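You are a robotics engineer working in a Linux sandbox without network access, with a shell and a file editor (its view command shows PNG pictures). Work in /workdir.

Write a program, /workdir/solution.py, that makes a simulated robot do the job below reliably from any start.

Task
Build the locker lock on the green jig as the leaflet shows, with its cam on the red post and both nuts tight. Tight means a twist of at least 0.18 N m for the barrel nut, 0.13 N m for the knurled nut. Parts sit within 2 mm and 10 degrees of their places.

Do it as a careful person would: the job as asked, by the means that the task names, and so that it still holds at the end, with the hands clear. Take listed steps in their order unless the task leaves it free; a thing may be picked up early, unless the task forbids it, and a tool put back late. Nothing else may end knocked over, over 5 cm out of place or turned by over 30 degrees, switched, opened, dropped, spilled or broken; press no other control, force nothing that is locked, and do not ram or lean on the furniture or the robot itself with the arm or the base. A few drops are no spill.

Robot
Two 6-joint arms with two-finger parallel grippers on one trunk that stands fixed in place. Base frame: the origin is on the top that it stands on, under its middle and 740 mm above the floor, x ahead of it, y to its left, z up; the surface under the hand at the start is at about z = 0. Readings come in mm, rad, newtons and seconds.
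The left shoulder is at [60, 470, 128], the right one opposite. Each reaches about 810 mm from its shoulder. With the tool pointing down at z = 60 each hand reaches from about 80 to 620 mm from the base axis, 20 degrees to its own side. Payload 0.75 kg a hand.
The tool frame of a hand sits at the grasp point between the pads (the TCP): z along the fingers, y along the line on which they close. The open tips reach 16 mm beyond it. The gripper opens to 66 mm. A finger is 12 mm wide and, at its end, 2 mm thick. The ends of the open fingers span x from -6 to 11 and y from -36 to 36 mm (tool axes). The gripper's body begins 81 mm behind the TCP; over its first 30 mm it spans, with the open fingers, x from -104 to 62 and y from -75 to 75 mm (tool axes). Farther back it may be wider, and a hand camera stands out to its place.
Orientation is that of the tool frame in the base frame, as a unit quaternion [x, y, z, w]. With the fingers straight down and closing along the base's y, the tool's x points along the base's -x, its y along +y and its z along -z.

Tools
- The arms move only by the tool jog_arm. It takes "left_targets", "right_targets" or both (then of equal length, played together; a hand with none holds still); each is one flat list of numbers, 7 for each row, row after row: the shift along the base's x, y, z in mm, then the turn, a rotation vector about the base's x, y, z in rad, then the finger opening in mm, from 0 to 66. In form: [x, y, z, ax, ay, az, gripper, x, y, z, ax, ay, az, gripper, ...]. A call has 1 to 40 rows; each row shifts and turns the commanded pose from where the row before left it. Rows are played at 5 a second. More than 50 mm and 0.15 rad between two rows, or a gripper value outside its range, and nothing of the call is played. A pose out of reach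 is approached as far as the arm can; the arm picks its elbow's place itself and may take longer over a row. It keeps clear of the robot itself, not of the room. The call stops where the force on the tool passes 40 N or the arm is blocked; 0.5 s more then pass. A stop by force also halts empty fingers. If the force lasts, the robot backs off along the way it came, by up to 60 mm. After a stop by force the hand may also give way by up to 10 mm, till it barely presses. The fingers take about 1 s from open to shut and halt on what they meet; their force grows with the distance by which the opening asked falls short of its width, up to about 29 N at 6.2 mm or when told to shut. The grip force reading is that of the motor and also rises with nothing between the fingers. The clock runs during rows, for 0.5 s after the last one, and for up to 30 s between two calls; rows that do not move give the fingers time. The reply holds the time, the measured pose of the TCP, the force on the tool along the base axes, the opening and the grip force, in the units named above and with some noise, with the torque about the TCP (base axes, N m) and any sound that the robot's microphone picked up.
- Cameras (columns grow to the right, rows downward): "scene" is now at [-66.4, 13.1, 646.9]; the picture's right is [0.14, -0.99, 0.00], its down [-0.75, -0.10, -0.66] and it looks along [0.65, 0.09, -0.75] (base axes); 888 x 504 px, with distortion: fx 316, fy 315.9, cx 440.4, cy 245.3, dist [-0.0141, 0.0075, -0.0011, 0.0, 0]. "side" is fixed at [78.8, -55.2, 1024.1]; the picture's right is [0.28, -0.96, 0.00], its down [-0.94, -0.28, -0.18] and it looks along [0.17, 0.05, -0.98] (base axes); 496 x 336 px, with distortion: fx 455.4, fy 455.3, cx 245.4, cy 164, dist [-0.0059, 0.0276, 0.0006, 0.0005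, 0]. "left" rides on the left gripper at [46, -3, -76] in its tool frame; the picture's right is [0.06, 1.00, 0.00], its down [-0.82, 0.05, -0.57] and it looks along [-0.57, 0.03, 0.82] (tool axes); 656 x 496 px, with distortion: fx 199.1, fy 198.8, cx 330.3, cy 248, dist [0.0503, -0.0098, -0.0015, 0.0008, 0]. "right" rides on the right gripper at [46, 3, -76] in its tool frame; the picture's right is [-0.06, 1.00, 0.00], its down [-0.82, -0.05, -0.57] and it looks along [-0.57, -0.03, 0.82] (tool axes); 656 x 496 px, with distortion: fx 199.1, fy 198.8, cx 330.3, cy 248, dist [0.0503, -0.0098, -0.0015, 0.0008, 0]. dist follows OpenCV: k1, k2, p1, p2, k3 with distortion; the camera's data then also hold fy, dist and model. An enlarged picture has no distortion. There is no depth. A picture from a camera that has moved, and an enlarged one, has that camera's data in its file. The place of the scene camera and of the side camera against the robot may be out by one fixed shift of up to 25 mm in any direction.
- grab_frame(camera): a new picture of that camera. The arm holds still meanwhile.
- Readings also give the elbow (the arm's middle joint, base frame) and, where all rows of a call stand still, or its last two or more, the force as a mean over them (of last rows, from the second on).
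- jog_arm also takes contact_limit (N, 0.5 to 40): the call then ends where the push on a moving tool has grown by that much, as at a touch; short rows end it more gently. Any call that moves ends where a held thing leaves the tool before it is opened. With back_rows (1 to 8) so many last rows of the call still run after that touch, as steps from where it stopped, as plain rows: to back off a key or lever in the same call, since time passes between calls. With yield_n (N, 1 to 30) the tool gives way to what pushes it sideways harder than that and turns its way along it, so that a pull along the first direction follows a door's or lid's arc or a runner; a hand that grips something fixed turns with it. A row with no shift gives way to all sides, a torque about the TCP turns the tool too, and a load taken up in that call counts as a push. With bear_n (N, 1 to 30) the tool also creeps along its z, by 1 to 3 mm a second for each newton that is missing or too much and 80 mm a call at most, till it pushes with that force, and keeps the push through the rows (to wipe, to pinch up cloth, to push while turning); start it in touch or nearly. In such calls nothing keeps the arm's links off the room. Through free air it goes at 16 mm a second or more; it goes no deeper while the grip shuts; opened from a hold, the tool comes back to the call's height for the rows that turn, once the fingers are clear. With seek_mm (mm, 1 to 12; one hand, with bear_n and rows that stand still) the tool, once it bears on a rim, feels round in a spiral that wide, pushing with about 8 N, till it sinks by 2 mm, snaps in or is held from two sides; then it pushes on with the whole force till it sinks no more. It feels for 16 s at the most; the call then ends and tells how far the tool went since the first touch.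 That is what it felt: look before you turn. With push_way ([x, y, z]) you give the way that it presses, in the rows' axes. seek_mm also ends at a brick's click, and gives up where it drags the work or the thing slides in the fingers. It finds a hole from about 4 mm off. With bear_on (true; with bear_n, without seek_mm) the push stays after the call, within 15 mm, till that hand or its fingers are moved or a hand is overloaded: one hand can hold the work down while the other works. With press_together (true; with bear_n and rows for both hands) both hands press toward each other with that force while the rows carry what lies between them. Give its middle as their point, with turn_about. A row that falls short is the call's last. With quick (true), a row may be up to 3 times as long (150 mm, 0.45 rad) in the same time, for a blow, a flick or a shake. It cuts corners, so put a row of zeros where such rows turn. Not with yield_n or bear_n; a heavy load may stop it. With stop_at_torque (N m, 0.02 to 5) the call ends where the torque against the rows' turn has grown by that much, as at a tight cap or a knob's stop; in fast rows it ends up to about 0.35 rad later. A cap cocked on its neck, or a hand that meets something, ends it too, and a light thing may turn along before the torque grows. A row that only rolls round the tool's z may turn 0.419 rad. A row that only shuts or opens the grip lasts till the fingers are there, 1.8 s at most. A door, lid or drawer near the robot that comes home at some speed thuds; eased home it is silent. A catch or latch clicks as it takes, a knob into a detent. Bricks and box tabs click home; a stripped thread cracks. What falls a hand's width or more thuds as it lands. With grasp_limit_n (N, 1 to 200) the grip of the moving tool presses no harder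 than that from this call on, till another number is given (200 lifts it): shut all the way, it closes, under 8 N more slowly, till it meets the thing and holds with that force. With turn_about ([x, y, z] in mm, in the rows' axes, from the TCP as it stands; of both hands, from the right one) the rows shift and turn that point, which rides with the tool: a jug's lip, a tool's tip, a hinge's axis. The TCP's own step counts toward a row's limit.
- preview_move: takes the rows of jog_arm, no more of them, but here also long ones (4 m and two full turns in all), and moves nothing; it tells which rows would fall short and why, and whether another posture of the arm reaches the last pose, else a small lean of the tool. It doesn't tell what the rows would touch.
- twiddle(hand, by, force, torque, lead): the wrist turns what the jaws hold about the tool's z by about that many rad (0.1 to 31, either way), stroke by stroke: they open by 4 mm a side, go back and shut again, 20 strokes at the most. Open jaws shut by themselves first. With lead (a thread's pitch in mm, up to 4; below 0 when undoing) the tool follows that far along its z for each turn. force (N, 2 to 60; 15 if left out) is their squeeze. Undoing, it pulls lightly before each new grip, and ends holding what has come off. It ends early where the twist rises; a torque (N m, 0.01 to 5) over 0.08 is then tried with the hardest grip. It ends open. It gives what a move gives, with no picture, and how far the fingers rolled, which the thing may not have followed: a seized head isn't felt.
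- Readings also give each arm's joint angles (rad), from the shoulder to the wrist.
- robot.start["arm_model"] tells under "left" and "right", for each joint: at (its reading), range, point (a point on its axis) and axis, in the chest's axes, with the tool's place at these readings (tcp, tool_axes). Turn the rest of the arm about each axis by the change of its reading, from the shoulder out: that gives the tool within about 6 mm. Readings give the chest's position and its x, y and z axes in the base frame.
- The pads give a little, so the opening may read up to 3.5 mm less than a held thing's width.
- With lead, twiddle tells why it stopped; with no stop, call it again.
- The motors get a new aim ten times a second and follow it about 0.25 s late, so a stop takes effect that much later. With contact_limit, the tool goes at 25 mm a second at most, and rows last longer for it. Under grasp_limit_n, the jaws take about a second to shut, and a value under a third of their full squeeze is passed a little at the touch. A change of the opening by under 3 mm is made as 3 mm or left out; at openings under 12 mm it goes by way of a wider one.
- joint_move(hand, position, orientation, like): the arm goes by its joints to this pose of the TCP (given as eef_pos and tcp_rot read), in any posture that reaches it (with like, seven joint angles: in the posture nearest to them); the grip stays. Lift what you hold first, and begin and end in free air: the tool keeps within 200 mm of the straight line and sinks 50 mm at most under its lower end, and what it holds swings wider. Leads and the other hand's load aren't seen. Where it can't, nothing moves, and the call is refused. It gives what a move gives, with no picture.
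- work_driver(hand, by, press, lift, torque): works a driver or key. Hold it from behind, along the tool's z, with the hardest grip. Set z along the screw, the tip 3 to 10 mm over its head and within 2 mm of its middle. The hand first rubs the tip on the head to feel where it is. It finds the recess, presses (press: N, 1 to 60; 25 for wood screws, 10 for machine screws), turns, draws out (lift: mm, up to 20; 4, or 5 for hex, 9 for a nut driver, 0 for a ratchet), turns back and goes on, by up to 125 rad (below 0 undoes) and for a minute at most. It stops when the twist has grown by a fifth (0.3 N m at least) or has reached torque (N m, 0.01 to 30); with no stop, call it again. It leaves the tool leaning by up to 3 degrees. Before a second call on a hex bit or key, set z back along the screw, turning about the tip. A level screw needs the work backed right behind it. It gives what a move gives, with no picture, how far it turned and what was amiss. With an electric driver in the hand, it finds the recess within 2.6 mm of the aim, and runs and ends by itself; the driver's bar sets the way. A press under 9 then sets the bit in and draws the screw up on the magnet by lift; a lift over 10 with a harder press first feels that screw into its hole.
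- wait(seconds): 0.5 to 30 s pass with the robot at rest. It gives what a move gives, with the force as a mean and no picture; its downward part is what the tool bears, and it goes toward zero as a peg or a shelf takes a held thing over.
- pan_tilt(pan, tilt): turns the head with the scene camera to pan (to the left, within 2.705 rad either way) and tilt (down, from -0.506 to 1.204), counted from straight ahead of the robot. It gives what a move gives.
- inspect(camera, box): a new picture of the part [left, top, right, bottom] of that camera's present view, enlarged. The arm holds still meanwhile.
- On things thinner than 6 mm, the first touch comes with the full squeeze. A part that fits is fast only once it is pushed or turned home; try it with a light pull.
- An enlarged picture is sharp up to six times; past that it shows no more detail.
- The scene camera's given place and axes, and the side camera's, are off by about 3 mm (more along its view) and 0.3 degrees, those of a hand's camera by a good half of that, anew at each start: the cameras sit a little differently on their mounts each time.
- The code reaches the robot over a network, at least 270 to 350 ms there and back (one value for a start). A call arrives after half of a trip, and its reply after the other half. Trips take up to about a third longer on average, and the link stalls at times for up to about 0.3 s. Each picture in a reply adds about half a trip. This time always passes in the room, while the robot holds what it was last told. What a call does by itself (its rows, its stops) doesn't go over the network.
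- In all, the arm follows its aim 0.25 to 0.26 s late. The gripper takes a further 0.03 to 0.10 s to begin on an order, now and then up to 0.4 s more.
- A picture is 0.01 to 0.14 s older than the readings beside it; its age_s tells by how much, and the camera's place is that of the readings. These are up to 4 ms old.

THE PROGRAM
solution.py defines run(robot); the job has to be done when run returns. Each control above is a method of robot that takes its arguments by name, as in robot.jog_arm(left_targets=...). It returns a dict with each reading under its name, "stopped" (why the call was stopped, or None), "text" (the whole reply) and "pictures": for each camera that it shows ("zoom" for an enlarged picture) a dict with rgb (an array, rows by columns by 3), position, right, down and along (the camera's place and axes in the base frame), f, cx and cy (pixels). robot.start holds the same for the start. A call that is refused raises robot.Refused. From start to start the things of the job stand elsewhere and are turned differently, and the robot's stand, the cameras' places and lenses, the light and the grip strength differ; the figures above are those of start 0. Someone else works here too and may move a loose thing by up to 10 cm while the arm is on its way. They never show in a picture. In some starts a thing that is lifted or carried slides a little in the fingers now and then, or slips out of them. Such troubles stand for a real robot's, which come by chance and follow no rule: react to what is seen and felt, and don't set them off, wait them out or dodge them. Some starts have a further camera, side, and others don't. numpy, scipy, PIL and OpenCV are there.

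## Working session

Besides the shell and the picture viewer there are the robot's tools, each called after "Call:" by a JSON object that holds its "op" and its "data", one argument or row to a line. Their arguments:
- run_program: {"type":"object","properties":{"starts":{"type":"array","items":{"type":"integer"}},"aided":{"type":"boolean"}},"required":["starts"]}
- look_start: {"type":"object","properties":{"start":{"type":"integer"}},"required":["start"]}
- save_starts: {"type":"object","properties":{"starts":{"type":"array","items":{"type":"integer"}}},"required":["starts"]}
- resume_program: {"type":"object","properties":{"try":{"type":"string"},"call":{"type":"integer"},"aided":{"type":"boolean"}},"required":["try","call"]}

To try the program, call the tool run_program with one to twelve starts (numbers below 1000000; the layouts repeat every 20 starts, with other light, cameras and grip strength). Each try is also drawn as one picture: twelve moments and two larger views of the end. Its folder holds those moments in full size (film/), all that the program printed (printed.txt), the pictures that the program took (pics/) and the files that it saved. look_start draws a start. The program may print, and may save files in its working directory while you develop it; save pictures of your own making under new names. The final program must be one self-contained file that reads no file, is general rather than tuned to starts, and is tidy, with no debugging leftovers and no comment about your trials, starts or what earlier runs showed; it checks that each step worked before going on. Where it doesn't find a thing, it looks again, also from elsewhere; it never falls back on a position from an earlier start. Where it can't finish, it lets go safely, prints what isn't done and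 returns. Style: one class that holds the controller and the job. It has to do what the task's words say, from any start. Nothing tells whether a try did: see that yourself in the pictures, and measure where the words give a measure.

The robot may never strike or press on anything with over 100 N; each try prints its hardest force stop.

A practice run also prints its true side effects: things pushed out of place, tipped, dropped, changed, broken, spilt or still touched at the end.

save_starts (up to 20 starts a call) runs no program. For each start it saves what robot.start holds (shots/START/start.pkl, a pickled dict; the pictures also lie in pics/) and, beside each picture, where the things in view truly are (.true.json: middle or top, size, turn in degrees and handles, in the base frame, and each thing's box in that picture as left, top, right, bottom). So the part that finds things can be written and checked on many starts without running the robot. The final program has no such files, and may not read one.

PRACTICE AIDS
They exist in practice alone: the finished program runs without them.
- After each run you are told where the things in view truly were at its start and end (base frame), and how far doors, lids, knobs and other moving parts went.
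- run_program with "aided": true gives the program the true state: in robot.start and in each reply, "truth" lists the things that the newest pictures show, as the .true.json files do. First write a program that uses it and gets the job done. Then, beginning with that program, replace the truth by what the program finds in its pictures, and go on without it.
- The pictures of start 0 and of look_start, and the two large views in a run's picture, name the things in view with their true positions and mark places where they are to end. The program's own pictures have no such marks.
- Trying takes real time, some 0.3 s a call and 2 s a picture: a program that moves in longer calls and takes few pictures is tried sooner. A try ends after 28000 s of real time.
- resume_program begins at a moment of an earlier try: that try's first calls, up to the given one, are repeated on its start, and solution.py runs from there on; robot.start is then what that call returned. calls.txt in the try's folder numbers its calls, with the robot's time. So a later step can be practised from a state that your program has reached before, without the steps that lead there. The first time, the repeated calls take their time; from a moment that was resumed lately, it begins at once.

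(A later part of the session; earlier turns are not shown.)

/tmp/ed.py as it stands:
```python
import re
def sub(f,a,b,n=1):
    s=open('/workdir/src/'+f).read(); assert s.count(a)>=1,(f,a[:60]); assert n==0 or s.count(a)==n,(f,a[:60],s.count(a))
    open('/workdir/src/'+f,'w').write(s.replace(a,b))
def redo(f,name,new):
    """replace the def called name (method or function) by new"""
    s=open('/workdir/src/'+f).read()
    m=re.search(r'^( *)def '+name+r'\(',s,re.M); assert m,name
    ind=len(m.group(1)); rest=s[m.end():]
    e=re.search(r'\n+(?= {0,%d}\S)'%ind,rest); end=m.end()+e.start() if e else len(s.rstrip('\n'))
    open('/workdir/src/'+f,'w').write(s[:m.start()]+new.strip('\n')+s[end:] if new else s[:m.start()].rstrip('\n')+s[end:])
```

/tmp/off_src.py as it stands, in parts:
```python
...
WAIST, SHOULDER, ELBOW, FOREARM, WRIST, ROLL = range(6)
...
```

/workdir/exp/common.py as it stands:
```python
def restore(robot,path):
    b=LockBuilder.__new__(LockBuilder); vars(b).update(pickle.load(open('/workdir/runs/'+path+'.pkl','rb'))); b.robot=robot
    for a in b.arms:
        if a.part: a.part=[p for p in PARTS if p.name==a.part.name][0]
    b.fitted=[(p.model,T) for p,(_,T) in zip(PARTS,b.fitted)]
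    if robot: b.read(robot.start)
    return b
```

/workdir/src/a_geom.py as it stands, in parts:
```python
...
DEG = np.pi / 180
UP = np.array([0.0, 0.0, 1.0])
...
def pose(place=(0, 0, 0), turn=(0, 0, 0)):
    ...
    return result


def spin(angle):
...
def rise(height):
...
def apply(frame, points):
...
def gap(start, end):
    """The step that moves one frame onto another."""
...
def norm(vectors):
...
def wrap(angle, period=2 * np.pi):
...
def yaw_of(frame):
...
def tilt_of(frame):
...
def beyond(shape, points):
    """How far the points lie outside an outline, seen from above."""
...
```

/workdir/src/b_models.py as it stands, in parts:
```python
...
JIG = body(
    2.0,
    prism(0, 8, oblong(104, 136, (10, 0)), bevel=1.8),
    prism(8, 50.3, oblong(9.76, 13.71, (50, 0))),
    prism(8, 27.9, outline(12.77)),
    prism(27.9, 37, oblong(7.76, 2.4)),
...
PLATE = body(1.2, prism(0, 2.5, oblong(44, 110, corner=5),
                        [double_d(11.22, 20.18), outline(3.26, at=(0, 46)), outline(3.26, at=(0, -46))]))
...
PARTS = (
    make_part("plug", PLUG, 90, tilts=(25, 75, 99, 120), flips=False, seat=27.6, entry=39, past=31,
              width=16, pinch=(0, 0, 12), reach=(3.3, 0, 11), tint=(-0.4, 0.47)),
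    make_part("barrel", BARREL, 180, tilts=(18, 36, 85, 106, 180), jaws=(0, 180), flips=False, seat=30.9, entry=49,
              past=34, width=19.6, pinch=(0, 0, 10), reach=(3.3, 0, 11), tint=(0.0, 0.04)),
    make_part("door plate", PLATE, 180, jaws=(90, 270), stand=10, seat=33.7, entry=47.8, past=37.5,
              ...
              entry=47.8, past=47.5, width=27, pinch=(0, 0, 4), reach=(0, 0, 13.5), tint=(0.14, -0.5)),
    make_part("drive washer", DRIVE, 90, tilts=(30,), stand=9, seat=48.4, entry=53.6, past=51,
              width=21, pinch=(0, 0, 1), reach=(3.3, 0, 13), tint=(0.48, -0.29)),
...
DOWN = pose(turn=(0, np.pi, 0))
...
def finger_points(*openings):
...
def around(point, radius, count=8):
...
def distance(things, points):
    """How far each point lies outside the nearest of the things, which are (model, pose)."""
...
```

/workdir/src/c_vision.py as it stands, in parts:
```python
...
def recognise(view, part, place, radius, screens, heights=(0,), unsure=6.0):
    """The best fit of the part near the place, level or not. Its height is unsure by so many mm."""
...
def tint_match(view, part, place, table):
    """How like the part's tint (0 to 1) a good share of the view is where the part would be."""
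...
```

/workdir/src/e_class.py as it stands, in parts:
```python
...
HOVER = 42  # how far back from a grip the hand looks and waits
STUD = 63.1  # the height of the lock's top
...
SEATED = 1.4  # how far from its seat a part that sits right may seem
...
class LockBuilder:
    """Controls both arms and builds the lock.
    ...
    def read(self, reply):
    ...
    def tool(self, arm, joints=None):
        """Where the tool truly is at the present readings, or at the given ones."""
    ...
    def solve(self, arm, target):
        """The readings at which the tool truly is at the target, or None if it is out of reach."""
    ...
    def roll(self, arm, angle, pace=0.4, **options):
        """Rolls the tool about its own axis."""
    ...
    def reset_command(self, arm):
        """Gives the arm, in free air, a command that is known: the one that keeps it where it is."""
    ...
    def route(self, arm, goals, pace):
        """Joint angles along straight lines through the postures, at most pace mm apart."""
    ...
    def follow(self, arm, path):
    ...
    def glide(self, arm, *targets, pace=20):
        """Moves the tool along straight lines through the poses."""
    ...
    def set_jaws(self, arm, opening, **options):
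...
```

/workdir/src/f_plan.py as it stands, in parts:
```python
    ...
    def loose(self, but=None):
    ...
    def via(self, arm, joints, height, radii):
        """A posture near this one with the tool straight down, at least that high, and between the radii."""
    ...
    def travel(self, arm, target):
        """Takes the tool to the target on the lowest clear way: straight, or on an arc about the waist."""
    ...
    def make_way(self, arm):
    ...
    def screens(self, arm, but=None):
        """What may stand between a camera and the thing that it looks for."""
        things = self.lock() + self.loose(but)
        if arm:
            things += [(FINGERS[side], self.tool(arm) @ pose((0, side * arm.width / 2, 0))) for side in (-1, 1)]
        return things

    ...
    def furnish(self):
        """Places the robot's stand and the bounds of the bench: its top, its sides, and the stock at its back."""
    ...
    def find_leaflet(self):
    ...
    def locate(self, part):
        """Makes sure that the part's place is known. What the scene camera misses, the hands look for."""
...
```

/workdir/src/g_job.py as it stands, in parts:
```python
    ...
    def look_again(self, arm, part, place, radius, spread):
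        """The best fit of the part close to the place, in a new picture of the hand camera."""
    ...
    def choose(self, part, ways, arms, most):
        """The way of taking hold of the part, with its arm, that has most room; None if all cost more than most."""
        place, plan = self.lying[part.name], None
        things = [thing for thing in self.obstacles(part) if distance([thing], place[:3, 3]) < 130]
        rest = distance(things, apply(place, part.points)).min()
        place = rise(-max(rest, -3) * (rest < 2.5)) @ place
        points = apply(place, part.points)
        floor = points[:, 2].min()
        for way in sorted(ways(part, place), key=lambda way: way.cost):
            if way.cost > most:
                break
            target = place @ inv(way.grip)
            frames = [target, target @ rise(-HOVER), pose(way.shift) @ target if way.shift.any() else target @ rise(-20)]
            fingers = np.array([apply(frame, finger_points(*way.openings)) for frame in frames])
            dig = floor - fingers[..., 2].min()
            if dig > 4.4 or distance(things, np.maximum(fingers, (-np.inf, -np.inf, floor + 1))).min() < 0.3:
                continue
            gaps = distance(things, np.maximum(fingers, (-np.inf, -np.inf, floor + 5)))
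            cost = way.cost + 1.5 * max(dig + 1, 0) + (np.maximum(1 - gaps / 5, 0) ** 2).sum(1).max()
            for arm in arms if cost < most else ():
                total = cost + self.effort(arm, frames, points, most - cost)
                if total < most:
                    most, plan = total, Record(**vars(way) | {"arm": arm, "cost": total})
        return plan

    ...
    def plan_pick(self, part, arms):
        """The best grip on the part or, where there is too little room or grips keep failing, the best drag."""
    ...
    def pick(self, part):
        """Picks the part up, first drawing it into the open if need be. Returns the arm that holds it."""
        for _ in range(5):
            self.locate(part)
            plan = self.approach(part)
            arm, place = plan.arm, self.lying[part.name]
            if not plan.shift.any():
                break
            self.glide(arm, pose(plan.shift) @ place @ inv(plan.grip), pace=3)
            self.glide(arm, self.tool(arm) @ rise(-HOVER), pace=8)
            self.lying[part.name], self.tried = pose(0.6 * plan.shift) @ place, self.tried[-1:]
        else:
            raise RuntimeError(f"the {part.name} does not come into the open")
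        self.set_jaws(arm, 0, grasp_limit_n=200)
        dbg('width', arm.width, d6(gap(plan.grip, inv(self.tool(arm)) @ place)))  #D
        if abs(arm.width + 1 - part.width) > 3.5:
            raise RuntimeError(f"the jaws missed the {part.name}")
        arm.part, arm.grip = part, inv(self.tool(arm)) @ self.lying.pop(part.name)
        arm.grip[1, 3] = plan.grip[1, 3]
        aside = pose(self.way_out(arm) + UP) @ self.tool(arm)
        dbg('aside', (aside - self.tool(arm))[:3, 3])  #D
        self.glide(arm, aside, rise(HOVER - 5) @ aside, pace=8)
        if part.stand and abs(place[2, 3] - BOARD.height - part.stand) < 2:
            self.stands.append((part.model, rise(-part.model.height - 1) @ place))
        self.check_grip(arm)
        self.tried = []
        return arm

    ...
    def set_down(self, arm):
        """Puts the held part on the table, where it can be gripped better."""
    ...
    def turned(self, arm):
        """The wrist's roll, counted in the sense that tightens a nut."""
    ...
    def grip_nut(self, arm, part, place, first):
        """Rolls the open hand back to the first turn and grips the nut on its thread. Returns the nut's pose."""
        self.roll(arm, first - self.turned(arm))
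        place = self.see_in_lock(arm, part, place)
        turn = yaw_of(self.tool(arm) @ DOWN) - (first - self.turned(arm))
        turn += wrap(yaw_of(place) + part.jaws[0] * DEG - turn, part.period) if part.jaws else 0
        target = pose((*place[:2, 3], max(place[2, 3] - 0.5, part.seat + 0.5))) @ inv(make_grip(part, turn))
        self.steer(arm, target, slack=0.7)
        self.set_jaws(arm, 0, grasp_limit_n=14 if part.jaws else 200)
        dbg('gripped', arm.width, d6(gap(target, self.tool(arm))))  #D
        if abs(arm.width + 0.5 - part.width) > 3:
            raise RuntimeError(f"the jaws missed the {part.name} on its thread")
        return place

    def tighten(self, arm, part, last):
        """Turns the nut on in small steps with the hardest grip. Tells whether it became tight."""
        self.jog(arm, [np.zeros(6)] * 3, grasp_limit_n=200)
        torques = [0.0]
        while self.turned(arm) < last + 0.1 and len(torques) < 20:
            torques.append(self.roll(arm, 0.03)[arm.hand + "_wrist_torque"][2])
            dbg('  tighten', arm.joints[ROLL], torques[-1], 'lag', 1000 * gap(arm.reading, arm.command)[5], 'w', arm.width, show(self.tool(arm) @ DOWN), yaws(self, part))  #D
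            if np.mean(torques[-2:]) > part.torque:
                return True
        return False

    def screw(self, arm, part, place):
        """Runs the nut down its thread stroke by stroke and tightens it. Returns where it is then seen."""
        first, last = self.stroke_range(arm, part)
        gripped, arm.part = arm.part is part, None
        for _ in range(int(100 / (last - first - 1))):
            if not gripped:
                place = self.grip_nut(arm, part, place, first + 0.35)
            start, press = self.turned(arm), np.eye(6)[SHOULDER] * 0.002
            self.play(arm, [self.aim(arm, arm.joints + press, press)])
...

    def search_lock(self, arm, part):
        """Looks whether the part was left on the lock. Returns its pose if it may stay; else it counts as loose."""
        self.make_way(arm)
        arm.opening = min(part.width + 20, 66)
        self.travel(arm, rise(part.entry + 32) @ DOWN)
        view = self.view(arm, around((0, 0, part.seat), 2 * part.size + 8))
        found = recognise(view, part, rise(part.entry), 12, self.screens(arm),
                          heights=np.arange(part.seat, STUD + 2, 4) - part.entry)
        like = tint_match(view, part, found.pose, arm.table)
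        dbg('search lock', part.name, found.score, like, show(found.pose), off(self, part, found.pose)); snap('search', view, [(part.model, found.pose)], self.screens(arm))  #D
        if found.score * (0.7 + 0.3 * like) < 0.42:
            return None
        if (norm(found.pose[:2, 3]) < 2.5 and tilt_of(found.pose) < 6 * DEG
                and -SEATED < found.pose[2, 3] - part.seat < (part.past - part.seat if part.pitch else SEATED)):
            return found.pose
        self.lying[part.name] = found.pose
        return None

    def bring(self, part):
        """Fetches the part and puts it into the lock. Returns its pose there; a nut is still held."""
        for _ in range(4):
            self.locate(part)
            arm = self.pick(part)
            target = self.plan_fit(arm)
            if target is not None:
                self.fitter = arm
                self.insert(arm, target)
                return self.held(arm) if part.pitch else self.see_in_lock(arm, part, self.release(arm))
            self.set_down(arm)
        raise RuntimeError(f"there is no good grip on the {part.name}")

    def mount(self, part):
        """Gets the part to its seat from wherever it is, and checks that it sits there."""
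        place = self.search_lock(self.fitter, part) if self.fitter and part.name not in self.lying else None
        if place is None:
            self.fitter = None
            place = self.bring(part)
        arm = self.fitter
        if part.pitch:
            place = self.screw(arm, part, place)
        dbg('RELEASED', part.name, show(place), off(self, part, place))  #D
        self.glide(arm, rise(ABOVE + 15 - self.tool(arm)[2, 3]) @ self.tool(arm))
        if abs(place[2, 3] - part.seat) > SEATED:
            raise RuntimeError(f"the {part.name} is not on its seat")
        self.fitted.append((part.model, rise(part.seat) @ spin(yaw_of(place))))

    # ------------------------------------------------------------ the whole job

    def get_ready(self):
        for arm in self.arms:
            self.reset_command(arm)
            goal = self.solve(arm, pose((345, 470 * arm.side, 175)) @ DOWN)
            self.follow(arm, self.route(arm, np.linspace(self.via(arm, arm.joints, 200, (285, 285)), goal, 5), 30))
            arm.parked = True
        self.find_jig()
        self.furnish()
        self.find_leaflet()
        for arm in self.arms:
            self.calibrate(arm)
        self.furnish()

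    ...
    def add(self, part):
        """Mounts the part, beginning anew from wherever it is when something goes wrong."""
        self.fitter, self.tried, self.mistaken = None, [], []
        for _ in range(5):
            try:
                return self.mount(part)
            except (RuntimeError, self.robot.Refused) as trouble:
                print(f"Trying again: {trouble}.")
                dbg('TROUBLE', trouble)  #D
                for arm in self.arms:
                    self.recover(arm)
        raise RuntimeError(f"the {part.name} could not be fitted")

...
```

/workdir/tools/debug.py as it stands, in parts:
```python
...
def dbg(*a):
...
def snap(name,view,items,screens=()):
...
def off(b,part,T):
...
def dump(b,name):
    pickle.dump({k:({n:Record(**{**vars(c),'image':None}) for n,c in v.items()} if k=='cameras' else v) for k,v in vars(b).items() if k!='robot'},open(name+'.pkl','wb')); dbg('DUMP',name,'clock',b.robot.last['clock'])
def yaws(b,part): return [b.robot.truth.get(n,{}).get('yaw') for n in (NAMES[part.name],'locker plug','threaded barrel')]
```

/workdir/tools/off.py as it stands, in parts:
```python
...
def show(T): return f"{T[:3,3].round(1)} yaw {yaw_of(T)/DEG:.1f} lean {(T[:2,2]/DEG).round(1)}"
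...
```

```bash
cd /workdir && cat > /tmp/e2.py <<'E'
exec(open('/workdir/tools/ed.py').read())
sub('b_models.py','entry=53.6, past=51,','entry=53.6, past=52.3,')
f='f_plan.py'
redo(f,'lock','''
    def lock(self, but=None):
        return [(JIG, np.eye(4))] + [thing for part, thing in zip(PARTS, self.fitted) if part is not but]
''')
sub(f,"things = self.lock() + self.loose(but)","things = self.lock(but) + self.loose(but)")
f='g_job.py'
sub(f,'''            if np.mean(torques[-2:]) > part.torque:
                return True
        return False
''','''            if np.mean(torques[-2:]) > part.torque:
                self.ease_back(arm, part)
                return True
        return False

    def ease_back(self, arm, part):
        """Turns the tight nut back, with what it has dragged along, through the play that lets them go freely."""
        start, torques = self.turned(arm), [0.0]
        while start - self.turned(arm) < 0.12 and np.mean(torques[-2:]) > -part.torque / 2 and len(torques) < 10:
            torques.append(self.roll(arm, -0.025)[arm.hand + "_wrist_torque"][2])
            dbg('  ease', arm.joints[ROLL], torques[-1], 'lag', 1000 * gap(arm.reading, arm.command)[5], 'w', arm.width, show(self.tool(arm) @ DOWN), yaws(self, part))  #D
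''')
redo(f,'see_in_lock','''
    def straight(self, part, place):
        """Whether the part, at that place in the lock, is level, centred and turned as it should be."""
        turn = wrap(yaw_of(place), part.period) if part.period and not part.pitch else 0
        return norm(place[:2, 3]) < 2.5 and tilt_of(place) < 6 * DEG and abs(turn) < 8 * DEG

    def see_in_lock(self, arm, part, place):
        """The part's pose near that place in the lock, where it must be straight."""
        found = self.look_again(arm, part, place, 4, (1.5, 1.5, 3, 0.05, 0.05, 0.08))
        if found.score < 0.4 or not self.straight(part, found.pose):
            raise RuntimeError(f"the {part.name} is not straight in the lock")
        return found.pose
''')
redo(f,'search_lock','''
    def search_lock(self, arm, part):
        """Looks whether the part is on the lock. Returns its pose if it may stay; else it counts as loose."""
        self.make_way(arm)
        arm.opening = min(part.width + 25, 66)
        for turn in (0, -1.2 * arm.side):
            self.travel(arm, rise(part.entry + 32) @ spin(turn) @ DOWN)
            view = self.view(arm, around((0, 0, part.seat), 2 * part.size + 8))
            found = recognise(view, part, rise(part.entry), 12, self.screens(arm, part),
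                              heights=np.arange(part.seat, STUD + 2, 4) - part.entry)
            like = tint_match(view, part, found.pose, arm.table)
            dbg('search lock', part.name, found.score, like, show(found.pose), off(self, part, found.pose)); snap('search', view, [(part.model, found.pose)], self.screens(arm))  #D
            if found.score * (0.4 + 0.6 * like) > 0.38:
                highest = part.past if part.pitch else part.seat + SEATED
                if self.straight(part, found.pose) and part.seat - SEATED < found.pose[2, 3] < highest:
                    self.lying.pop(part.name, None)
                    return found.pose
                self.lying[part.name] = found.pose
        return None

    def undone(self):
        """Whether the part that was fitted last has come off its seat. It then counts as loose again."""
        part = PARTS[len(self.fitted) - 1]
        if not self.fitted or part.pitch or distance(self.loose(), 50 * UP) < 25:
            return False
        if self.search_lock(self.fitter, part) is not None:
            return False
        self.fitted.pop()
        return True
''')
sub(f,'''            self.locate(part)
            arm = self.pick(part)
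            target''','''            arm = self.pick(part)
            target''')
sub(f,'''        if place is None:
            self.fitter = None
            place = self.bring(part)
''','''        if place is None:
            if self.fitter and self.undone():
                return
            place = self.bring(part)
''')
sub(f,'''        self.fitted.append((part.model, rise(part.seat) @ spin(yaw_of(place))))
''','''        self.fitted.append((part.model, rise(part.seat) @ spin(yaw_of(place))))
        extra(self, arm, part)  #D
        self.fitter = None

    def clear_away(self, part):
        """Moves the part off the jig if it lies where the door plate would be in the way."""
        self.locate(part)
        if beyond(PLATE.prisms[0].shape, apply(self.lying[part.name], part.middle)) < 22:
            self.set_down(self.pick(part))
''')
s=open('/workdir/src/'+f).read(); i=s.index('    def get_ready')
open('/workdir/src/'+f,'w').write(s[:i]+'''    def unfold(self, arm):
        """Swings the arm out of the scene camera's view, high above the bench."""
        self.reset_command(arm)
        goal = self.solve(arm, pose((345, 470 * arm.side, 175)) @ DOWN)
        self.follow(arm, self.route(arm, np.linspace(self.via(arm, arm.joints, 200, (285, 285)), goal, 5), 30))
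        arm.parked = True

    def recover(self, arm):
        """Brings the arm into free air with empty jaws, putting down what it still holds."""
        if arm.parked or self.tool(arm)[2, 3] > 180 and not arm.part:
            return
        if not arm.part or arm.width < 2:
            arm.part = None
            self.set_jaws(arm, arm.opening or arm.width + 8 * (arm.width > 2))
        clear = rise(HOVER) @ self.tool(arm) if arm.part else self.tool(arm) @ rise(-HOVER)
        if clear[2, 3] < 150 and self.solve(arm, clear) is not None:
            self.glide(arm, clear, pace=8)
        self.reset_command(arm)
        if arm.part:
            self.set_down(arm)

    def persist(self, attempts, step, *args):
        """Does the step, beginning anew from wherever things are when it goes wrong. Tells whether it worked."""
        self.tried, self.mistaken = [], []
        for _ in range(attempts):
            try:
                for arm in self.arms if self.upset else ():
                    self.recover(arm)
                self.upset = False
                step(*args)
                return True
            except (RuntimeError, ValueError, self.robot.Refused) as trouble:
                print(f"Setback: {trouble}.")
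                dbg('TROUBLE', trouble); trouble_dump(self, trouble)  #D
                self.upset = True
        return False

    def build(self):
        if not (all(self.persist(3, self.unfold, arm) for arm in self.arms) and self.persist(2, self.find_jig)):
            return
        self.furnish()
        self.find_leaflet()
        if not all(self.persist(3, self.calibrate, arm) for arm in self.arms):
            return
        self.furnish()
        for part in PARTS[3:]:
            self.persist(3, self.clear_away, part)
        for _ in range(2 * len(PARTS)):
            if len(self.fitted) < 8: dump(self, PARTS[len(self.fitted)].name.replace(' ', '_'))  #D
            if len(self.fitted) == len(PARTS) or not self.persist(12, self.mount, PARTS[len(self.fitted)]):
                return

    def run(self):
        self.build()
        for arm in self.arms:
            self.persist(3, self.park, arm)
        missing = [part.name for part in PARTS[len(self.fitted):]]
        print("Not fitted: " + ", ".join(missing) + "." if missing else "The lock is built.")


def run(robot):
    LockBuilder(robot).run()
''')
sub('e_class.py',"self.fitter, self.tried, self.mistaken = None, [], []","self.fitter, self.upset, self.tried, self.mistaken = None, False, [], []")
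E
python /tmp/e2.py; cat >> tools/debug.py <<'E'
import os,traceback
START=int(os.getcwd().split('start')[-1]) if 'start' in os.getcwd() else -1
FLAGS=open('/workdir/flags').read().split()
def trouble_dump(b,t):
    dump(b,f't{b.robot.n}')
    if not isinstance(t,RuntimeError): dbg(traceback.format_exc())
    _n[0]+=1
    if _n[0]>9: raise KeyboardInterrupt('too many troubles')
def extra(b,arm,part):
    if 'search' in FLAGS:
        keep=dict(b.lying)
        for p in PARTS[len(b.fitted)-1:len(b.fitted)+1]: b.search_lock(arm,p)
        b.lying=keep
if f'strip{START}' in FLAGS: PARTS[7].torque=0.8
E
sed -i "s/for n in (NAMES\[part.name\],'locker plug','threaded barrel')/for n in (NAMES[part.name],'locker plug','threaded barrel','drive washer','locking cam')/" tools/debug.py
sed -i 's/b.robot=robot$/b.robot=robot; b.upset=False/' exp/common.py
echo "search strip2" > flags; python tools/build.py; cat > /tmp/t.py <<'E'
exec(open('/workdir/tools/off.py').read())
import time
LockBuilder.permitted=lambda *a:True
def go(run,name,part,T=None,call=None):
    b=restore(None,run+'/'+name); b.tried=[]
    if T is not None: b.lying[part.name]=T
    t=time.time()
    for k in range(4):
        try: p=b.plan_pick(part,b.arms)
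        except RuntimeError as e: print(run,part.name,e); return
        print(run,part.name,b.lying[part.name][:3,3],p.arm.hand,round(p.cost,1),p.openings,'pitch',round(tilt_of(p.grip@DOWN)/DEG),show(p.target@DOWN),p.shift,round(time.time()-t,1),'s')
        if not p.shift.any(): break
        b.lying[part.name]=pose(p.shift*.75)@b.lying[part.name]
go('021_start9','large_washer',PARTS[3],pose((30,-19,8)))
go('021_start9','large_washer',PARTS[3],pose((29,0,8)))
go('021_start9','large_washer',PARTS[3],pose((-24,-20,8)))
go('021_start1','knurled_nut',PARTS[7])
go('021_start1','knurled_nut',PARTS[7],pose((0,26,8)))
go('021_start1','knurled_nut',PARTS[7],pose((32,5,8)))
go('021_start1','knurled_nut',PARTS[7],pose((0,28,36.2)))
go('021_start1','drive_washer',PARTS[5],pose((0,28,36.2)))
go('021_start1','drive_washer',PARTS[5],pose((20,28,8)))
go('021_start4','barrel',PARTS[1])
go('021_start12','barrel',PARTS[1])
for p in PARTS[1:]: go('021_start3','barrel',p)
E
python /tmp/t.py
```

```text
1761 lines
END: KeyboardInterrupt: smoke ok
021_start9 large washer [ 30. -19.   8.] right 9.8 (0,) pitch 37 [ 39.2 -23.5  20.2] yaw 45.0 lean [ 24.5 -24.5] [ 29.56 -12.25   0.  ] 8.1 s
021_start9 large washer [ 52.17 -28.18   8.  ] right 13.3 (46, 32) pitch 15 [ 56.8 -32.8  20.7] yaw -45.0 lean [ 10.5 -10.5] [0. 0. 0.] 11.1 s
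021_start9 large washer [29.  0.  8.] right 18.1 (46, 32) pitch 28 [38.   0.  18.9] yaw 0.0 lean [26.9  0. ] [0. 0. 0.] 2.8 s
021_start9 large washer [-24. -20.   8.] left 11.8 (0,) pitch 20 [-39.3 -23.2  24.3] yaw -90.0 lean [-13.9  13.9] [-32.   0.   0.] 12.8 s
021_start9 large washer [-48. -20.   8.] left 5.5 (46, 32) pitch 0 [-44.7 -20.   22. ] yaw 0.0 lean [-0.  0.] [0. 0. 0.] 14.6 s
021_start1 knurled nut [-14.88 -26.08   8.01] right 12.7 (0,) pitch 52 [-32.7 -29.   27.9] yaw 90.0 lean [-31.7 -31.7] [-32.   0.   0.] 20.1 s
021_start1 knurled nut [-38.88 -26.08   8.01] right 0.8 (35.8, 21.8) pitch 0 [-38.9 -26.1  26.5] yaw 0.0 lean [ 0. -0.] [0. 0. 0.] 20.4 s
021_start1 knurled nut there is no room to get at the knurled nut
021_start1 knurled nut [32.  5.  8.] right 47.2 (35.8, 21.8) pitch 40 [40.4  2.8 23.3] yaw 165.0 lean [35.6 -9.5] [0. 0. 0.] 5.7 s
021_start1 knurled nut [ 0.  28.  36.2] left 0.5 (35.8, 21.8) pitch 0 [-0.  28.  54.7] yaw -75.0 lean [-0.  0.] [0. 0. 0.] 0.3 s
021_start1 drive washer [ 0.  28.  36.2] right 5.7 (35, 21) pitch 0 [ 0.  31.3 50.2] yaw 90.0 lean [-0. -0.] [0. 0. 0.] 1.8 s
021_start1 drive washer [20. 28.  8.] left 13.1 (0,) pitch 37 [34.9 28.3 23.4] yaw -90.0 lean [24.5 24.5] [29.56 12.25  0.  ] 14.4 s
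021_start1 drive washer [42.17 37.18  8.  ] left 17.3 (35, 21) pitch 28 [48.5 43.6 18.9] yaw 45.0 lean [19. 19.] [0. 0. 0.] 17.4 s
021_start4 barrel [-35.13 301.76   7.33] left 25.9 (33.6, 19.6) pitch 50 [-39.6 301.1  24.7] yaw -112.0 lean [-19.1 -14.7] [0. 0. 0.] 1.2 s
021_start12 barrel [ 48.79 296.33   6.39] left 4.0 (33.6, 19.6) pitch 0 [ 53.1 301.4  26.6] yaw -96.2 lean [12.4 22. ] [0. 0. 0.] 0.1 s
021_start3 barrel [205.27 279.3    0.02] left 2.2 (33.6, 19.6) pitch 0 [204.7 276.1  21. ] yaw -99.6 lean [0.1 0.1] [0. 0. 0.] 0.1 s
021_start3 door plate [-34.96 211.58  20.1 ] left 5.1 (58, 44) pitch 0 [-34.8 208.3  33.8] yaw -87.0 lean [-0.1  0.1] [0. 0. 0.] 0.0 s
021_start3 large washer [  57.81 -162.36   19.02] right 5.0 (46, 32) pitch 0 [  59.4 -159.5   33. ] yaw 60.0 lean [-0.1  0. ] [0. 0. 0.] 1.4 s
021_start3 barrel nut [138.11 -38.38   0.02] right 0.9 (41, 27) pitch 0 [138.1 -38.4  17.5] yaw 64.2 lean [-0.1  0. ] [0. 0. 0.] 0.1 s
021_start3 drive washer [  37.98 -213.74   19.  ] right 5.0 (35, 21) pitch 0 [  40.  -211.1   33. ] yaw 52.4 lean [0. 0.] [0. 0. 0.] 0.6 s
021_start3 cam [  14.58 -263.46   19.17] right 5.2 (33.1, 19.1) pitch 0 [  30.7 -269.7   33.2] yaw -21.2 lean [ 0.1 -0.1] [0. 0. 0.] 0.1 s
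021_start3 knurled nut [55.76 44.02 10.37] right 1.0 (35.8, 21.8) pitch 0 [56.8 40.1 28.4] yaw 74.7 lean [  3.2 -12.1] [0. 0. 0.] 0.4 s
```

```bash
cd /workdir && cat > /tmp/e3.py <<'E'
exec(open('/workdir/tools/ed.py').read())
f='g_job.py'
sub(f,'''            frames = [target, target @ rise(-HOVER), pose(way.shift) @ target if way.shift.any() else target @ rise(-20)]
            fingers = np.array([apply(frame, finger_points(*way.openings)) for frame in frames])
            dig = floor - fingers[..., 2].min()
            if dig > 4.4 or distance(things, np.maximum(fingers, (-np.inf, -np.inf, floor + 1))).min() < 0.3:
                continue
            gaps = distance(things, np.maximum(fingers, (-np.inf, -np.inf, floor + 5)))
            cost = way.cost + 1.5 * max(dig + 1, 0) + (np.maximum(1 - gaps / 5, 0) ** 2).sum(1).max()
            for arm in arms if cost < most else ():
''','''            fingers = finger_points(*way.openings)
            dig = floor - apply(target, fingers)[:, 2].min()
            cost = way.cost + 1.5 * max(dig + 1, 0)
            if dig > 4.4 or cost > most or room([target], fingers[::7], 1).min() < 0.3:
                continue
            frames = [target, target @ rise(-HOVER), pose(way.shift) @ target @ rise(0 if way.shift.any() else -20)]
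            cost += (np.maximum(1 - room(frames, fingers, 5) / 5, 0) ** 2).sum(1).max()
            for arm in arms if cost < most and room(frames, fingers, 1).min() > 0.3 else ():
''')
sub(f,'''        floor = points[:, 2].min()
        for way in''','''        floor = points[:, 2].min()

        def room(tools, fingers, lowest):
            """The fingers' distances from things. The floor is kept out by raising them to at least so high."""
            spots = np.array([apply(tool, fingers) for tool in tools])
            return distance(things, np.maximum(spots, (-np.inf, -np.inf, floor + lowest)))

        for way in''')
E
python /tmp/e3.py; python /tmp/t.py | awk '{print $(NF-1)}' | tr '\n' ' '; python tools/build.py
```

```text
1.1 1.7 0.5 3.5 3.7 5.9 6.1 knurled 1.2 0.2 0.3 2.5 3.4 0.9 0.1 0.1 0.0 0.5 0.1 0.3 0.0 0.3 1767 lines
END: KeyboardInterrupt: smoke ok
```

Call:
{"op": "run_program", "data": {
  "starts": [0,1,2,4,6,7,8,9,10,11],
  "aided": true
}}

```text
start 0: the program ran to its end; ended at 895 s after 545 calls; force stops 0; side effects: none; picture: runs/024_start0/film.png
truly, at the start (base frame, mm): locker plug middle [173.0, 222.0, 17.0], turned -6.0 degrees; threaded barrel middle [219.0, 237.0, 9.0], turned 173.0 degrees; door plate middle [337.0, 238.0, 21.0], turned -112.0 degrees; large washer middle [277.0, -140.0, 20.0], turned -80.0 degrees; drive washer middle [287.0, -194.0, 20.0], turned -80.0 degrees; locking cam middle [315.0, -245.0, 21.0], turned -80.0 degrees; barrel nut middle [420.0, -125.0, 4.0], turned -144.0 degrees; knurled nut middle [421.0, -323.0, 5.0], turned -96.0 degrees; washer board middle [312.0, -190.0, 10.0], turned -80.0 degrees; leaflet middle [594.0, -98.0, 133.0], turned -82.0 degrees; locker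 parts board middle [363.0, 228.0, 10.0], turned -112.0 degrees
truly, at the end (base frame, mm): locker plug middle [315.0, -10.0, 46.0], turned -90.0 degrees; threaded barrel middle [315.0, -10.0, 40.0], turned -98.0 degrees; door plate middle [315.0, -10.0, 35.0], turned -90.0 degrees; large washer middle [315.0, -10.0, 38.0], turned -78.0 degrees; drive washer middle [315.0, -10.0, 50.0], turned -91.0 degrees; locking cam middle [338.0, -9.0, 52.0], turned -86.0 degrees; barrel nut middle [315.0, -10.0, 42.0], turned -17.0 degrees; knurled nut middle [315.0, -10.0, 58.0], turned 72.0 degrees; locker parts board middle [363.0, 228.0, 10.0], turned -112.0 degrees; washer board middle [312.0, -190.0, 10.0], turned -80.0 degrees; sealed carton middle [670.0, 424.0, 98.0], turned -99.0 degrees; sealed carton middle [670.0, -460.0, 33.0], turned -86.0 degrees; sealed carton middle [670.0, 430.0, 33.0], turned -94.0 degrees; leaflet middle [594.0, -98.0, 133.0], turned -82.0 degrees
The lock is built.

start 1: the program ran to its end; ended at 1031 s after 630 calls; force stops 0; side effects: none; picture: runs/024_start1/film.png
truly, at the start (base frame, mm): locker plug middle [236.0, 18.0, 25.0], turned 93.0 degrees; threaded barrel middle [101.0, 151.0, 9.0], turned 30.0 degrees; door plate middle [196.0, 226.0, 21.0], turned -89.0 degrees; large washer middle [158.0, -158.0, 20.0], turned -106.0 degrees; drive washer middle [143.0, -211.0, 20.0], turned -106.0 degrees; locking cam middle [146.0, -269.0, 21.0], turned -106.0 degrees; barrel nut middle [345.0, 162.0, 4.0], turned 103.0 degrees; knurled nut middle [200.0, -36.0, 13.0], turned 121.0 degrees; leaflet middle [507.0, 51.0, 133.0], turned -84.0 degrees; locker parts board middle [224.0, 227.0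, 10.0], turned -89.0 degrees; sealed carton middle [570.0, 424.0, 98.0], turned -99.0 degrees; washer board middle [168.0, -218.0, 10.0], turned -106.0 degrees; sealed carton middle [570.0, 430.0, 33.0], turned -94.0 degrees
truly, at the end (base frame, mm): locker plug middle [215.0, -10.0, 46.0], turned 89.0 degrees; threaded barrel middle [215.0, -10.0, 40.0], turned 81.0 degrees; door plate middle [215.0, -10.0, 35.0], turned -90.0 degrees; large washer middle [215.0, -9.0, 38.0], turned -105.0 degrees; drive washer middle [215.0, -10.0, 50.0], turned -93.0 degrees; locking cam middle [238.0, -9.0, 52.0], turned -87.0 degrees; barrel nut middle [215.0, -10.0, 42.0], turned 154.0 degrees; knurled nut middle [215.0, -10.0, 58.0], turned -111.0 degrees; sealed carton middle [570.0, 424.0, 98.0], turned -99.0 degrees; sealed carton middle [570.0, -460.0, 33.0], turned -86.0 degrees; sealed carton middle [570.0, 430.0, 33.0], turned -94.0 degrees; locker parts board middle [224.0, 227.0, 10.0], turned -89.0 degrees; washer board middle [168.0, -218.0, 10.0], turned -106.0 degrees; sealed carton middle [570.0, -775.0, 33.0], turned -94.0 degrees
The lock is built.

start 2: the program ran to its end; ended at 503 s after 251 calls; force stops 0; side effects: none; picture: runs/024_start2/film.png
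truly, at the start (base frame, mm): locker plug middle [274.0, 178.0, 27.0], turned -89.0 degrees; threaded barrel middle [333.0, 132.0, 9.0], turned -1.0 degrees; door plate middle [190.0, 248.0, 21.0], turned -88.0 degrees; large washer middle [297.0, -84.0, 20.0], turned -83.0 degrees; drive washer middle [304.0, -139.0, 20.0], turned -83.0 degrees; locking cam middle [329.0, -191.0, 21.0], turned -83.0 degrees; barrel nut middle [161.0, -293.0, 4.0], turned -121.0 degrees; knurled nut middle [143.0, 10.0, 5.0], turned -113.0 degrees; washer board middle [329.0, -136.0, 10.0], turned -83.0 degrees; leaflet middle [515.0, -16.0, 133.0], turned -88.0 degrees; locker parts board middle [218.0, 249.0, 10.0], turned -88.0 degrees
truly, at the end (base frame, mm): locker plug middle [265.0, 40.0, 45.0], turned -90.0 degrees; threaded barrel middle [265.0, 40.0, 40.0], turned 90.0 degrees; door plate middle [261.0, 40.0, 44.0], turned -91.0 degrees; large washer middle [297.0, -84.0, 20.0], turned -83.0 degrees; drive washer middle [304.0, -139.0, 20.0], turned -83.0 degrees; locking cam middle [329.0, -191.0, 21.0], turned -83.0 degrees; barrel nut middle [161.0, -293.0, 4.0], turned -121.0 degrees; knurled nut middle [143.0, 10.0, 5.0], turned -113.0 degrees; washer board middle [329.0, -136.0, 10.0], turned -83.0 degrees; locker parts board middle [218.0, 249.0, 10.0], turned -88.0 degrees; leaflet middle [515.0, -16.0, 133.0], turned -88.0 degrees; sealed carton middle [620.0, -410.0, 33.0], turned -86.0 degrees; sealed carton middle [620.0, -725.0, 33.0], turned -94.0 degrees
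Setback: the left arm did not get there: stopped in row 4 (left hand): the held thing left the tool; the commanded pose is now the measured one.
Setback: the door plate is not where it was.
Setback: the door plate is not where it was.
Setback: the door plate is not where it was.
Setback: the door plate is not where it was.
Setback: the door plate is not where it was.
Setback: the door plate is not where it was.
Setback: the door plate is not where it was.
Setback: the door plate is not where it was.
Setback: the door plate is not where it was.
END: KeyboardInterrupt: too many troubles

start 4: the program ran to its end; ended at 1084 s after 949 calls; force stops 1, the hardest at 40 N; side effects: cl washer is still touched; picture: runs/024_start4/film.png
truly, at the start (base frame, mm): locker plug middle [16.0, 181.0, 17.0], turned 164.0 degrees; threaded barrel middle [80.0, 347.0, 15.0], turned -20.0 degrees; door plate middle [91.0, 253.0, 21.0], turned -93.0 degrees; large washer middle [110.0, -120.0, 20.0], turned -90.0 degrees; drive washer middle [110.0, -175.0, 20.0], turned -90.0 degrees; locking cam middle [128.0, -230.0, 21.0], turned -90.0 degrees; barrel nut middle [188.0, -49.0, 4.0], turned -29.0 degrees; knurled nut middle [-18.0, -135.0, 5.0], turned -27.0 degrees; sealed carton middle [470.0, -410.0, 33.0], turned -86.0 degrees; sealed carton middle [470.0, -725.0, 33.0], turned -94.0 degrees; sealed carton middle [470.0, 474.0, 98.0], turned -99.0 degrees; leaflet middle [353.0, 105.0, 133.0], turned -94.0 degrees; locker parts board middle [119.0, 251.0, 10.0], turned -93.0 degrees; sealed carton middle [470.0, 480.0, 33.0], turned -94.0 degrees; washer board middle [136.0, -175.0, 10.0], turned -90.0 degrees
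truly, at the end (base frame, mm): locker plug middle [115.0, 40.0, 45.0], turned -90.0 degrees; threaded barrel middle [115.0, 41.0, 40.0], turned -91.0 degrees; door plate middle [115.0, 40.0, 35.0], turned -90.0 degrees; large washer middle [83.0, -34.0, 80.0], turned -165.0 degrees; drive washer middle [110.0, -175.0, 20.0], turned -90.0 degrees; locking cam middle [128.0, -230.0, 21.0], turned -90.0 degrees; barrel nut middle [188.0, -49.0, 4.0], turned -29.0 degrees; knurled nut middle [-18.0, -135.0, 5.0], turned -27.0 degrees; sealed carton middle [470.0, 474.0, 98.0], turned -99.0 degrees; washer board middle [136.0, -175.0, 10.0], turned -90.0 degrees; sealed carton middle [470.0, 480.0, 33.0], turned -94.0 degrees; leaflet middle [353.0, 105.0, 133.0], turned -94.0 degrees; locker parts board middle [119.0, 250.0, 10.0], turned -93.0 degrees
Setback: the jaws missed the barrel.
Setback: the jaws missed the barrel.
Setback: the jaws missed the barrel.
Setback: the jaws missed the barrel.
Setback: the jaws missed the barrel.
Setback: the left arm did not get there: stopped in row 3 (left hand): the force on the tool passed its limit at 40 N (the readings are from after the stop); the commanded pose is now the measured one.
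Setback: the jaws missed the barrel.
Setback: the jaws missed the barrel.
Setback: the large washer does not go on.
Setback: the right arm did not get there: out of reach.
END: KeyboardInterrupt: too many troubles

start 6: the program ran to its end; ended at 866 s after 522 calls; force stops 0; side effects: none; picture: runs/024_start6/film.png
truly, at the start (base frame, mm): locker plug middle [362.0, 57.0, 17.0], turned -116.0 degrees; threaded barrel middle [365.0, 160.0, 9.0], turned 30.0 degrees; door plate middle [146.0, 244.0, 21.0], turned -74.0 degrees; large washer middle [204.0, -144.0, 20.0], turned -87.0 degrees; drive washer middle [207.0, -199.0, 20.0], turned -87.0 degrees; locking cam middle [228.0, -253.0, 21.0], turned -87.0 degrees; barrel nut middle [348.0, -51.0, 4.0], turned -123.0 degrees; knurled nut middle [338.0, -104.0, 5.0], turned 144.0 degrees; washer board middle [232.0, -198.0, 10.0], turned -87.0 degrees; leaflet middle [560.0, 106.0, 133.0], turned -85.0 degrees; locker parts board middle [173.0, 252.0, 10.0], turned -74.0 degrees
truly, at the end (base frame, mm): locker plug middle [265.0, 40.0, 46.0], turned -90.0 degrees; threaded barrel middle [265.0, 40.0, 40.0], turned 81.0 degrees; door plate middle [265.0, 40.0, 35.0], turned -90.0 degrees; large washer middle [266.0, 40.0, 38.0], turned -88.0 degrees; drive washer middle [265.0, 40.0, 50.0], turned -92.0 degrees; locking cam middle [288.0, 41.0, 52.0], turned -87.0 degrees; barrel nut middle [265.0, 40.0, 42.0], turned -21.0 degrees; knurled nut middle [265.0, 40.0, 58.0], turned -86.0 degrees; sealed carton middle [620.0, 474.0, 98.0], turned -99.0 degrees; sealed carton middle [620.0, -410.0, 33.0], turned -86.0 degrees; sealed carton middle [620.0, 480.0, 33.0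], turned -94.0 degrees; locker parts board middle [173.0, 252.0, 10.0], turned -74.0 degrees; washer board middle [232.0, -198.0, 10.0], turned -87.0 degrees; sealed carton middle [620.0, -725.0, 33.0], turned -94.0 degrees; leaflet middle [560.0, 106.0, 133.0], turned -85.0 degrees
The lock is built.

start 7: the program ran to its end; ended at 1230 s after 1283 calls; force stops 0; side effects: none; picture: runs/024_start7/film.png
truly, at the start (base frame, mm): locker plug middle [217.0, 144.0, 27.0], turned 126.0 degrees; threaded barrel middle [296.0, -91.0, 9.0], turned 38.0 degrees; door plate middle [180.0, 196.0, 21.0], turned -117.0 degrees; large washer middle [87.0, -186.0, 20.0], turned -64.0 degrees; drive washer middle [111.0, -235.0, 20.0], turned -64.0 degrees; locking cam middle [152.0, -277.0, 21.0], turned -64.0 degrees; barrel nut middle [314.0, -174.0, 4.0], turned -57.0 degrees; knurled nut middle [343.0, -294.0, 5.0], turned -36.0 degrees; leaflet middle [508.0, -19.0, 133.0], turned -87.0 degrees; locker parts board middle [205.0, 183.0, 10.0], turned -117.0 degrees; washer board middle [135.0, -224.0, 10.0], turned -64.0 degrees; sealed carton middle [570.0, -460.0, 33.0], turned -86.0 degrees; sealed carton middle [570.0, 424.0, 98.0], turned -99.0 degrees
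truly, at the end (base frame, mm): locker plug middle [215.0, -10.0, 45.0], turned 89.0 degrees; threaded barrel middle [215.0, -10.0, 40.0], turned -98.0 degrees; door plate middle [215.0, -10.0, 35.0], turned -89.0 degrees; large washer middle [215.0, -10.0, 38.0], turned -63.0 degrees; drive washer middle [215.0, -10.0, 50.0], turned -91.0 degrees; locking cam middle [157.0, -288.0, 16.0], turned -66.0 degrees; barrel nut middle [215.0, -10.0, 42.0], turned 100.0 degrees; knurled nut middle [343.0, -294.0, 5.0], turned -36.0 degrees; sealed carton middle [570.0, -460.0, 33.0], turned -86.0 degrees; sealed carton middle [570.0, 424.0, 98.0], turned -99.0 degrees; sealed carton middle [570.0, 430.0, 33.0], turned -94.0 degrees; locker parts board middle [205.0, 183.0, 10.0], turned -117.0 degrees; washer board middle [135.0, -224.0, 10.0], turned -64.0 degrees; sealed carton middle [570.0, -775.0, 33.0], turned -94.0 degrees
Setback: the right arm did not get there: stopped in row 6 (right hand): the held thing left the tool; the commanded pose is now the measured one.
Setback: the cam is not where it was.
Setback: there is no room to get at the cam.
Setback: the cam is not where it was.
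Setback: the cam is not where it was.
Setback: there is no room to get at the cam.
Setback: the cam is not where it was.
Setback: there is no room to get at the cam.
Setback: there is no room to get at the cam.
Setback: there is no room to get at the cam.
END: KeyboardInterrupt: too many troubles

start 8: the program ran to its end; ended at 939 s after 535 calls; force stops 0; side effects: none; picture: runs/024_start8/film.png
truly, at the start (base frame, mm): locker plug middle [410.0, 69.0, 17.0], turned -51.0 degrees; threaded barrel middle [226.0, -14.0, 9.0], turned 65.0 degrees; door plate middle [307.0, 190.0, 21.0], turned -90.0 degrees; large washer middle [340.0, -133.0, 20.0], turned -103.0 degrees; drive washer middle [328.0, -186.0, 20.0], turned -103.0 degrees; locking cam middle [333.0, -244.0, 21.0], turned -103.0 degrees; barrel nut middle [177.0, 90.0, 4.0], turned 35.0 degrees; knurled nut middle [200.0, -76.0, 5.0], turned 81.0 degrees; locker parts board middle [335.0, 190.0, 10.0], turned -90.0 degrees; washer board middle [353.0, -192.0, 10.0], turned -103.0 degrees; leaflet middle [591.0, -34.0, 133.0], turned -99.0 degrees; sealed carton middle [670.0, 424.0, 98.0], turned -99.0 degrees; sealed carton middle [670.0, 430.0, 33.0], turned -94.0 degrees
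truly, at the end (base frame, mm): locker plug middle [315.0, -10.0, 46.0], turned -92.0 degrees; threaded barrel middle [315.0, -10.0, 40.0], turned 81.0 degrees; door plate middle [315.0, -10.0, 35.0], turned -90.0 degrees; large washer middle [315.0, -10.0, 38.0], turned -68.0 degrees; drive washer middle [315.0, -10.0, 50.0], turned -94.0 degrees; locking cam middle [338.0, -10.0, 52.0], turned -89.0 degrees; barrel nut middle [315.0, -10.0, 42.0], turned 163.0 degrees; knurled nut middle [315.0, -10.0, 58.0], turned -177.0 degrees; washer board middle [353.0, -192.0, 10.0], turned -103.0 degrees; locker parts board middle [335.0, 190.0, 10.0], turned -90.0 degrees; sealed carton middle [670.0, 424.0, 98.0], turned -99.0 degrees; sealed carton middle [670.0, -460.0, 33.0], turned -86.0 degrees; sealed carton middle [670.0, 430.0, 33.0], turned -94.0 degrees
The lock is built.

start 9: the program ran to its end; ended at 1067 s after 658 calls; force stops 0; side effects: none; picture: runs/024_start9/film.png
truly, at the start (base frame, mm): locker plug middle [208.0, 322.0, 8.0], turned 67.0 degrees; threaded barrel middle [283.0, 45.0, 15.0], turned -128.0 degrees; door plate middle [242.0, 200.0, 21.0], turned -54.0 degrees; large washer middle [119.0, -116.0, 20.0], turned -104.0 degrees; drive washer middle [105.0, -169.0, 20.0], turned -104.0 degrees; locking cam middle [110.0, -227.0, 21.0], turned -104.0 degrees; barrel nut middle [128.0, -168.0, 14.0], turned 136.0 degrees; knurled nut middle [298.0, -382.0, 5.0], turned -83.0 degrees; leaflet middle [493.0, -96.0, 133.0], turned -93.0 degrees; locker parts board middle [265.0, 216.0, 10.0], turned -54.0 degrees; washer board middle [130.0, -175.0, 10.0], turned -104.0 degrees; sealed carton middle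 [570.0, 424.0, 98.0], turned -99.0 degrees; sealed carton middle [570.0, 430.0, 33.0], turned -94.0 degrees
truly, at the end (base frame, mm): locker plug middle [215.0, -10.0, 46.0], turned -91.0 degrees; threaded barrel middle [215.0, -10.0, 40.0], turned 81.0 degrees; door plate middle [215.0, -10.0, 35.0], turned -90.0 degrees; large washer middle [216.0, -9.0, 38.0], turned -135.0 degrees; drive washer middle [215.0, -10.0, 50.0], turned -92.0 degrees; locking cam middle [238.0, -9.0, 52.0], turned -89.0 degrees; barrel nut middle [215.0, -10.0, 42.0], turned 160.0 degrees; knurled nut middle [215.0, -10.0, 58.0], turned 77.0 degrees; sealed carton middle [570.0, 424.0, 98.0], turned -99.0 degrees; sealed carton middle [570.0, -460.0, 33.0], turned -86.0 degrees; sealed carton middle [570.0, 430.0, 33.0], turned -94.0 degrees; locker parts board middle [265.0, 216.0, 10.0], turned -54.0 degrees; sealed carton middle [570.0, -775.0, 33.0], turned -94.0 degrees; washer board middle [130.0, -175.0, 10.0], turned -104.0 degrees; leaflet middle [493.0, -96.0, 133.0], turned -93.0 degrees
Setback: the left arm did not get there: stopped in row 11 (left hand): the held thing left the tool; the commanded pose is now the measured one.
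Setback: the barrel is not where it was.
The lock is built.

start 10: the program ran to its end; ended at 878 s after 546 calls; force stops 0; side effects: none; picture: runs/024_start10/film.png
truly, at the start (base frame, mm): locker plug middle [308.0, 320.0, 17.0], turned -109.0 degrees; threaded barrel middle [135.0, 32.0, 9.0], turned 140.0 degrees; door plate middle [262.0, 176.0, 21.0], turned -103.0 degrees; large washer middle [94.0, -152.0, 20.0], turned -82.0 degrees; drive washer middle [101.0, -207.0, 20.0], turned -82.0 degrees; locking cam middle [127.0, -259.0, 21.0], turned -82.0 degrees; barrel nut middle [323.0, -240.0, 4.0], turned -27.0 degrees; knurled nut middle [273.0, 12.0, 13.0], turned 22.0 degrees; locker parts board middle [289.0, 170.0, 10.0], turned -103.0 degrees; leaflet middle [490.0, -3.0, 133.0], turned -91.0 degrees; washer board middle [127.0, -203.0, 10.0], turned -82.0 degrees; sealed carton middle [570.0, 424.0, 98.0], turned -99.0 degrees; sealed carton middle [570.0, 430.0, 33.0], turned -94.0 degrees
truly, at the end (base frame, mm): locker plug middle [215.0, -10.0, 46.0], turned -91.0 degrees; threaded barrel middle [215.0, -10.0, 40.0], turned -99.0 degrees; door plate middle [215.0, -10.0, 35.0], turned -90.0 degrees; large washer middle [215.0, -10.0, 38.0], turned -85.0 degrees; drive washer middle [215.0, -10.0, 50.0], turned -92.0 degrees; locking cam middle [238.0, -9.0, 52.0], turned -88.0 degrees; barrel nut middle [215.0, -10.0, 42.0], turned 98.0 degrees; knurled nut middle [215.0, -10.0, 58.0], turned -175.0 degrees; sealed carton middle [570.0, 424.0, 98.0], turned -99.0 degrees; sealed carton middle [570.0, -460.0, 33.0], turned -86.0 degrees; sealed carton middle [570.0, 430.0, 33.0], turned -94.0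 degrees; locker parts board middle [289.0, 170.0, 10.0], turned -103.0 degrees; washer board middle [127.0, -203.0, 10.0], turned -82.0 degrees; sealed carton middle [570.0, -775.0, 33.0], turned -94.0 degrees
The lock is built.

start 11: the program ran to its end; ended at 948 s after 594 calls; force stops 0; side effects: none; picture: runs/024_start11/film.png
truly, at the start (base frame, mm): locker plug middle [356.0, 103.0, 17.0], turned 35.0 degrees; threaded barrel middle [452.0, -20.0, 9.0], turned -148.0 degrees; door plate middle [203.0, 166.0, 21.0], turned -74.0 degrees; large washer middle [368.0, -184.0, 20.0], turned -110.0 degrees; drive washer middle [349.0, -236.0, 20.0], turned -110.0 degrees; locking cam middle [348.0, -294.0, 21.0], turned -110.0 degrees; barrel nut middle [97.0, -47.0, 4.0], turned 70.0 degrees; knurled nut middle [219.0, -51.0, 5.0], turned 6.0 degrees; locker parts board middle [230.0, 173.0, 10.0], turned -74.0 degrees; washer board middle [374.0, -245.0, 10.0], turned -110.0 degrees; leaflet middle [615.0, -17.0, 133.0], turned -88.0 degrees
truly, at the end (base frame, mm): locker plug middle [315.0, -10.0, 46.0], turned 90.0 degrees; threaded barrel middle [315.0, -10.0, 40.0], turned -98.0 degrees; door plate middle [315.0, -10.0, 35.0], turned -90.0 degrees; large washer middle [315.0, -10.0, 38.0], turned -111.0 degrees; drive washer middle [315.0, -10.0, 50.0], turned -91.0 degrees; locking cam middle [338.0, -8.0, 52.0], turned -86.0 degrees; barrel nut middle [315.0, -10.0, 42.0], turned 160.0 degrees; knurled nut middle [315.0, -10.0, 58.0], turned 111.0 degrees; washer board middle [374.0, -245.0, 10.0], turned -110.0 degrees; sealed carton middle [670.0, 424.0, 98.0], turned -99.0 degrees; sealed carton middle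 [670.0, -460.0, 33.0], turned -86.0 degrees; locker parts board middle [230.0, 173.0, 10.0], turned -74.0 degrees; sealed carton middle [670.0, 430.0, 33.0], turned -94.0 degrees
Setback: the plug is not where it was.
The lock is built.
```

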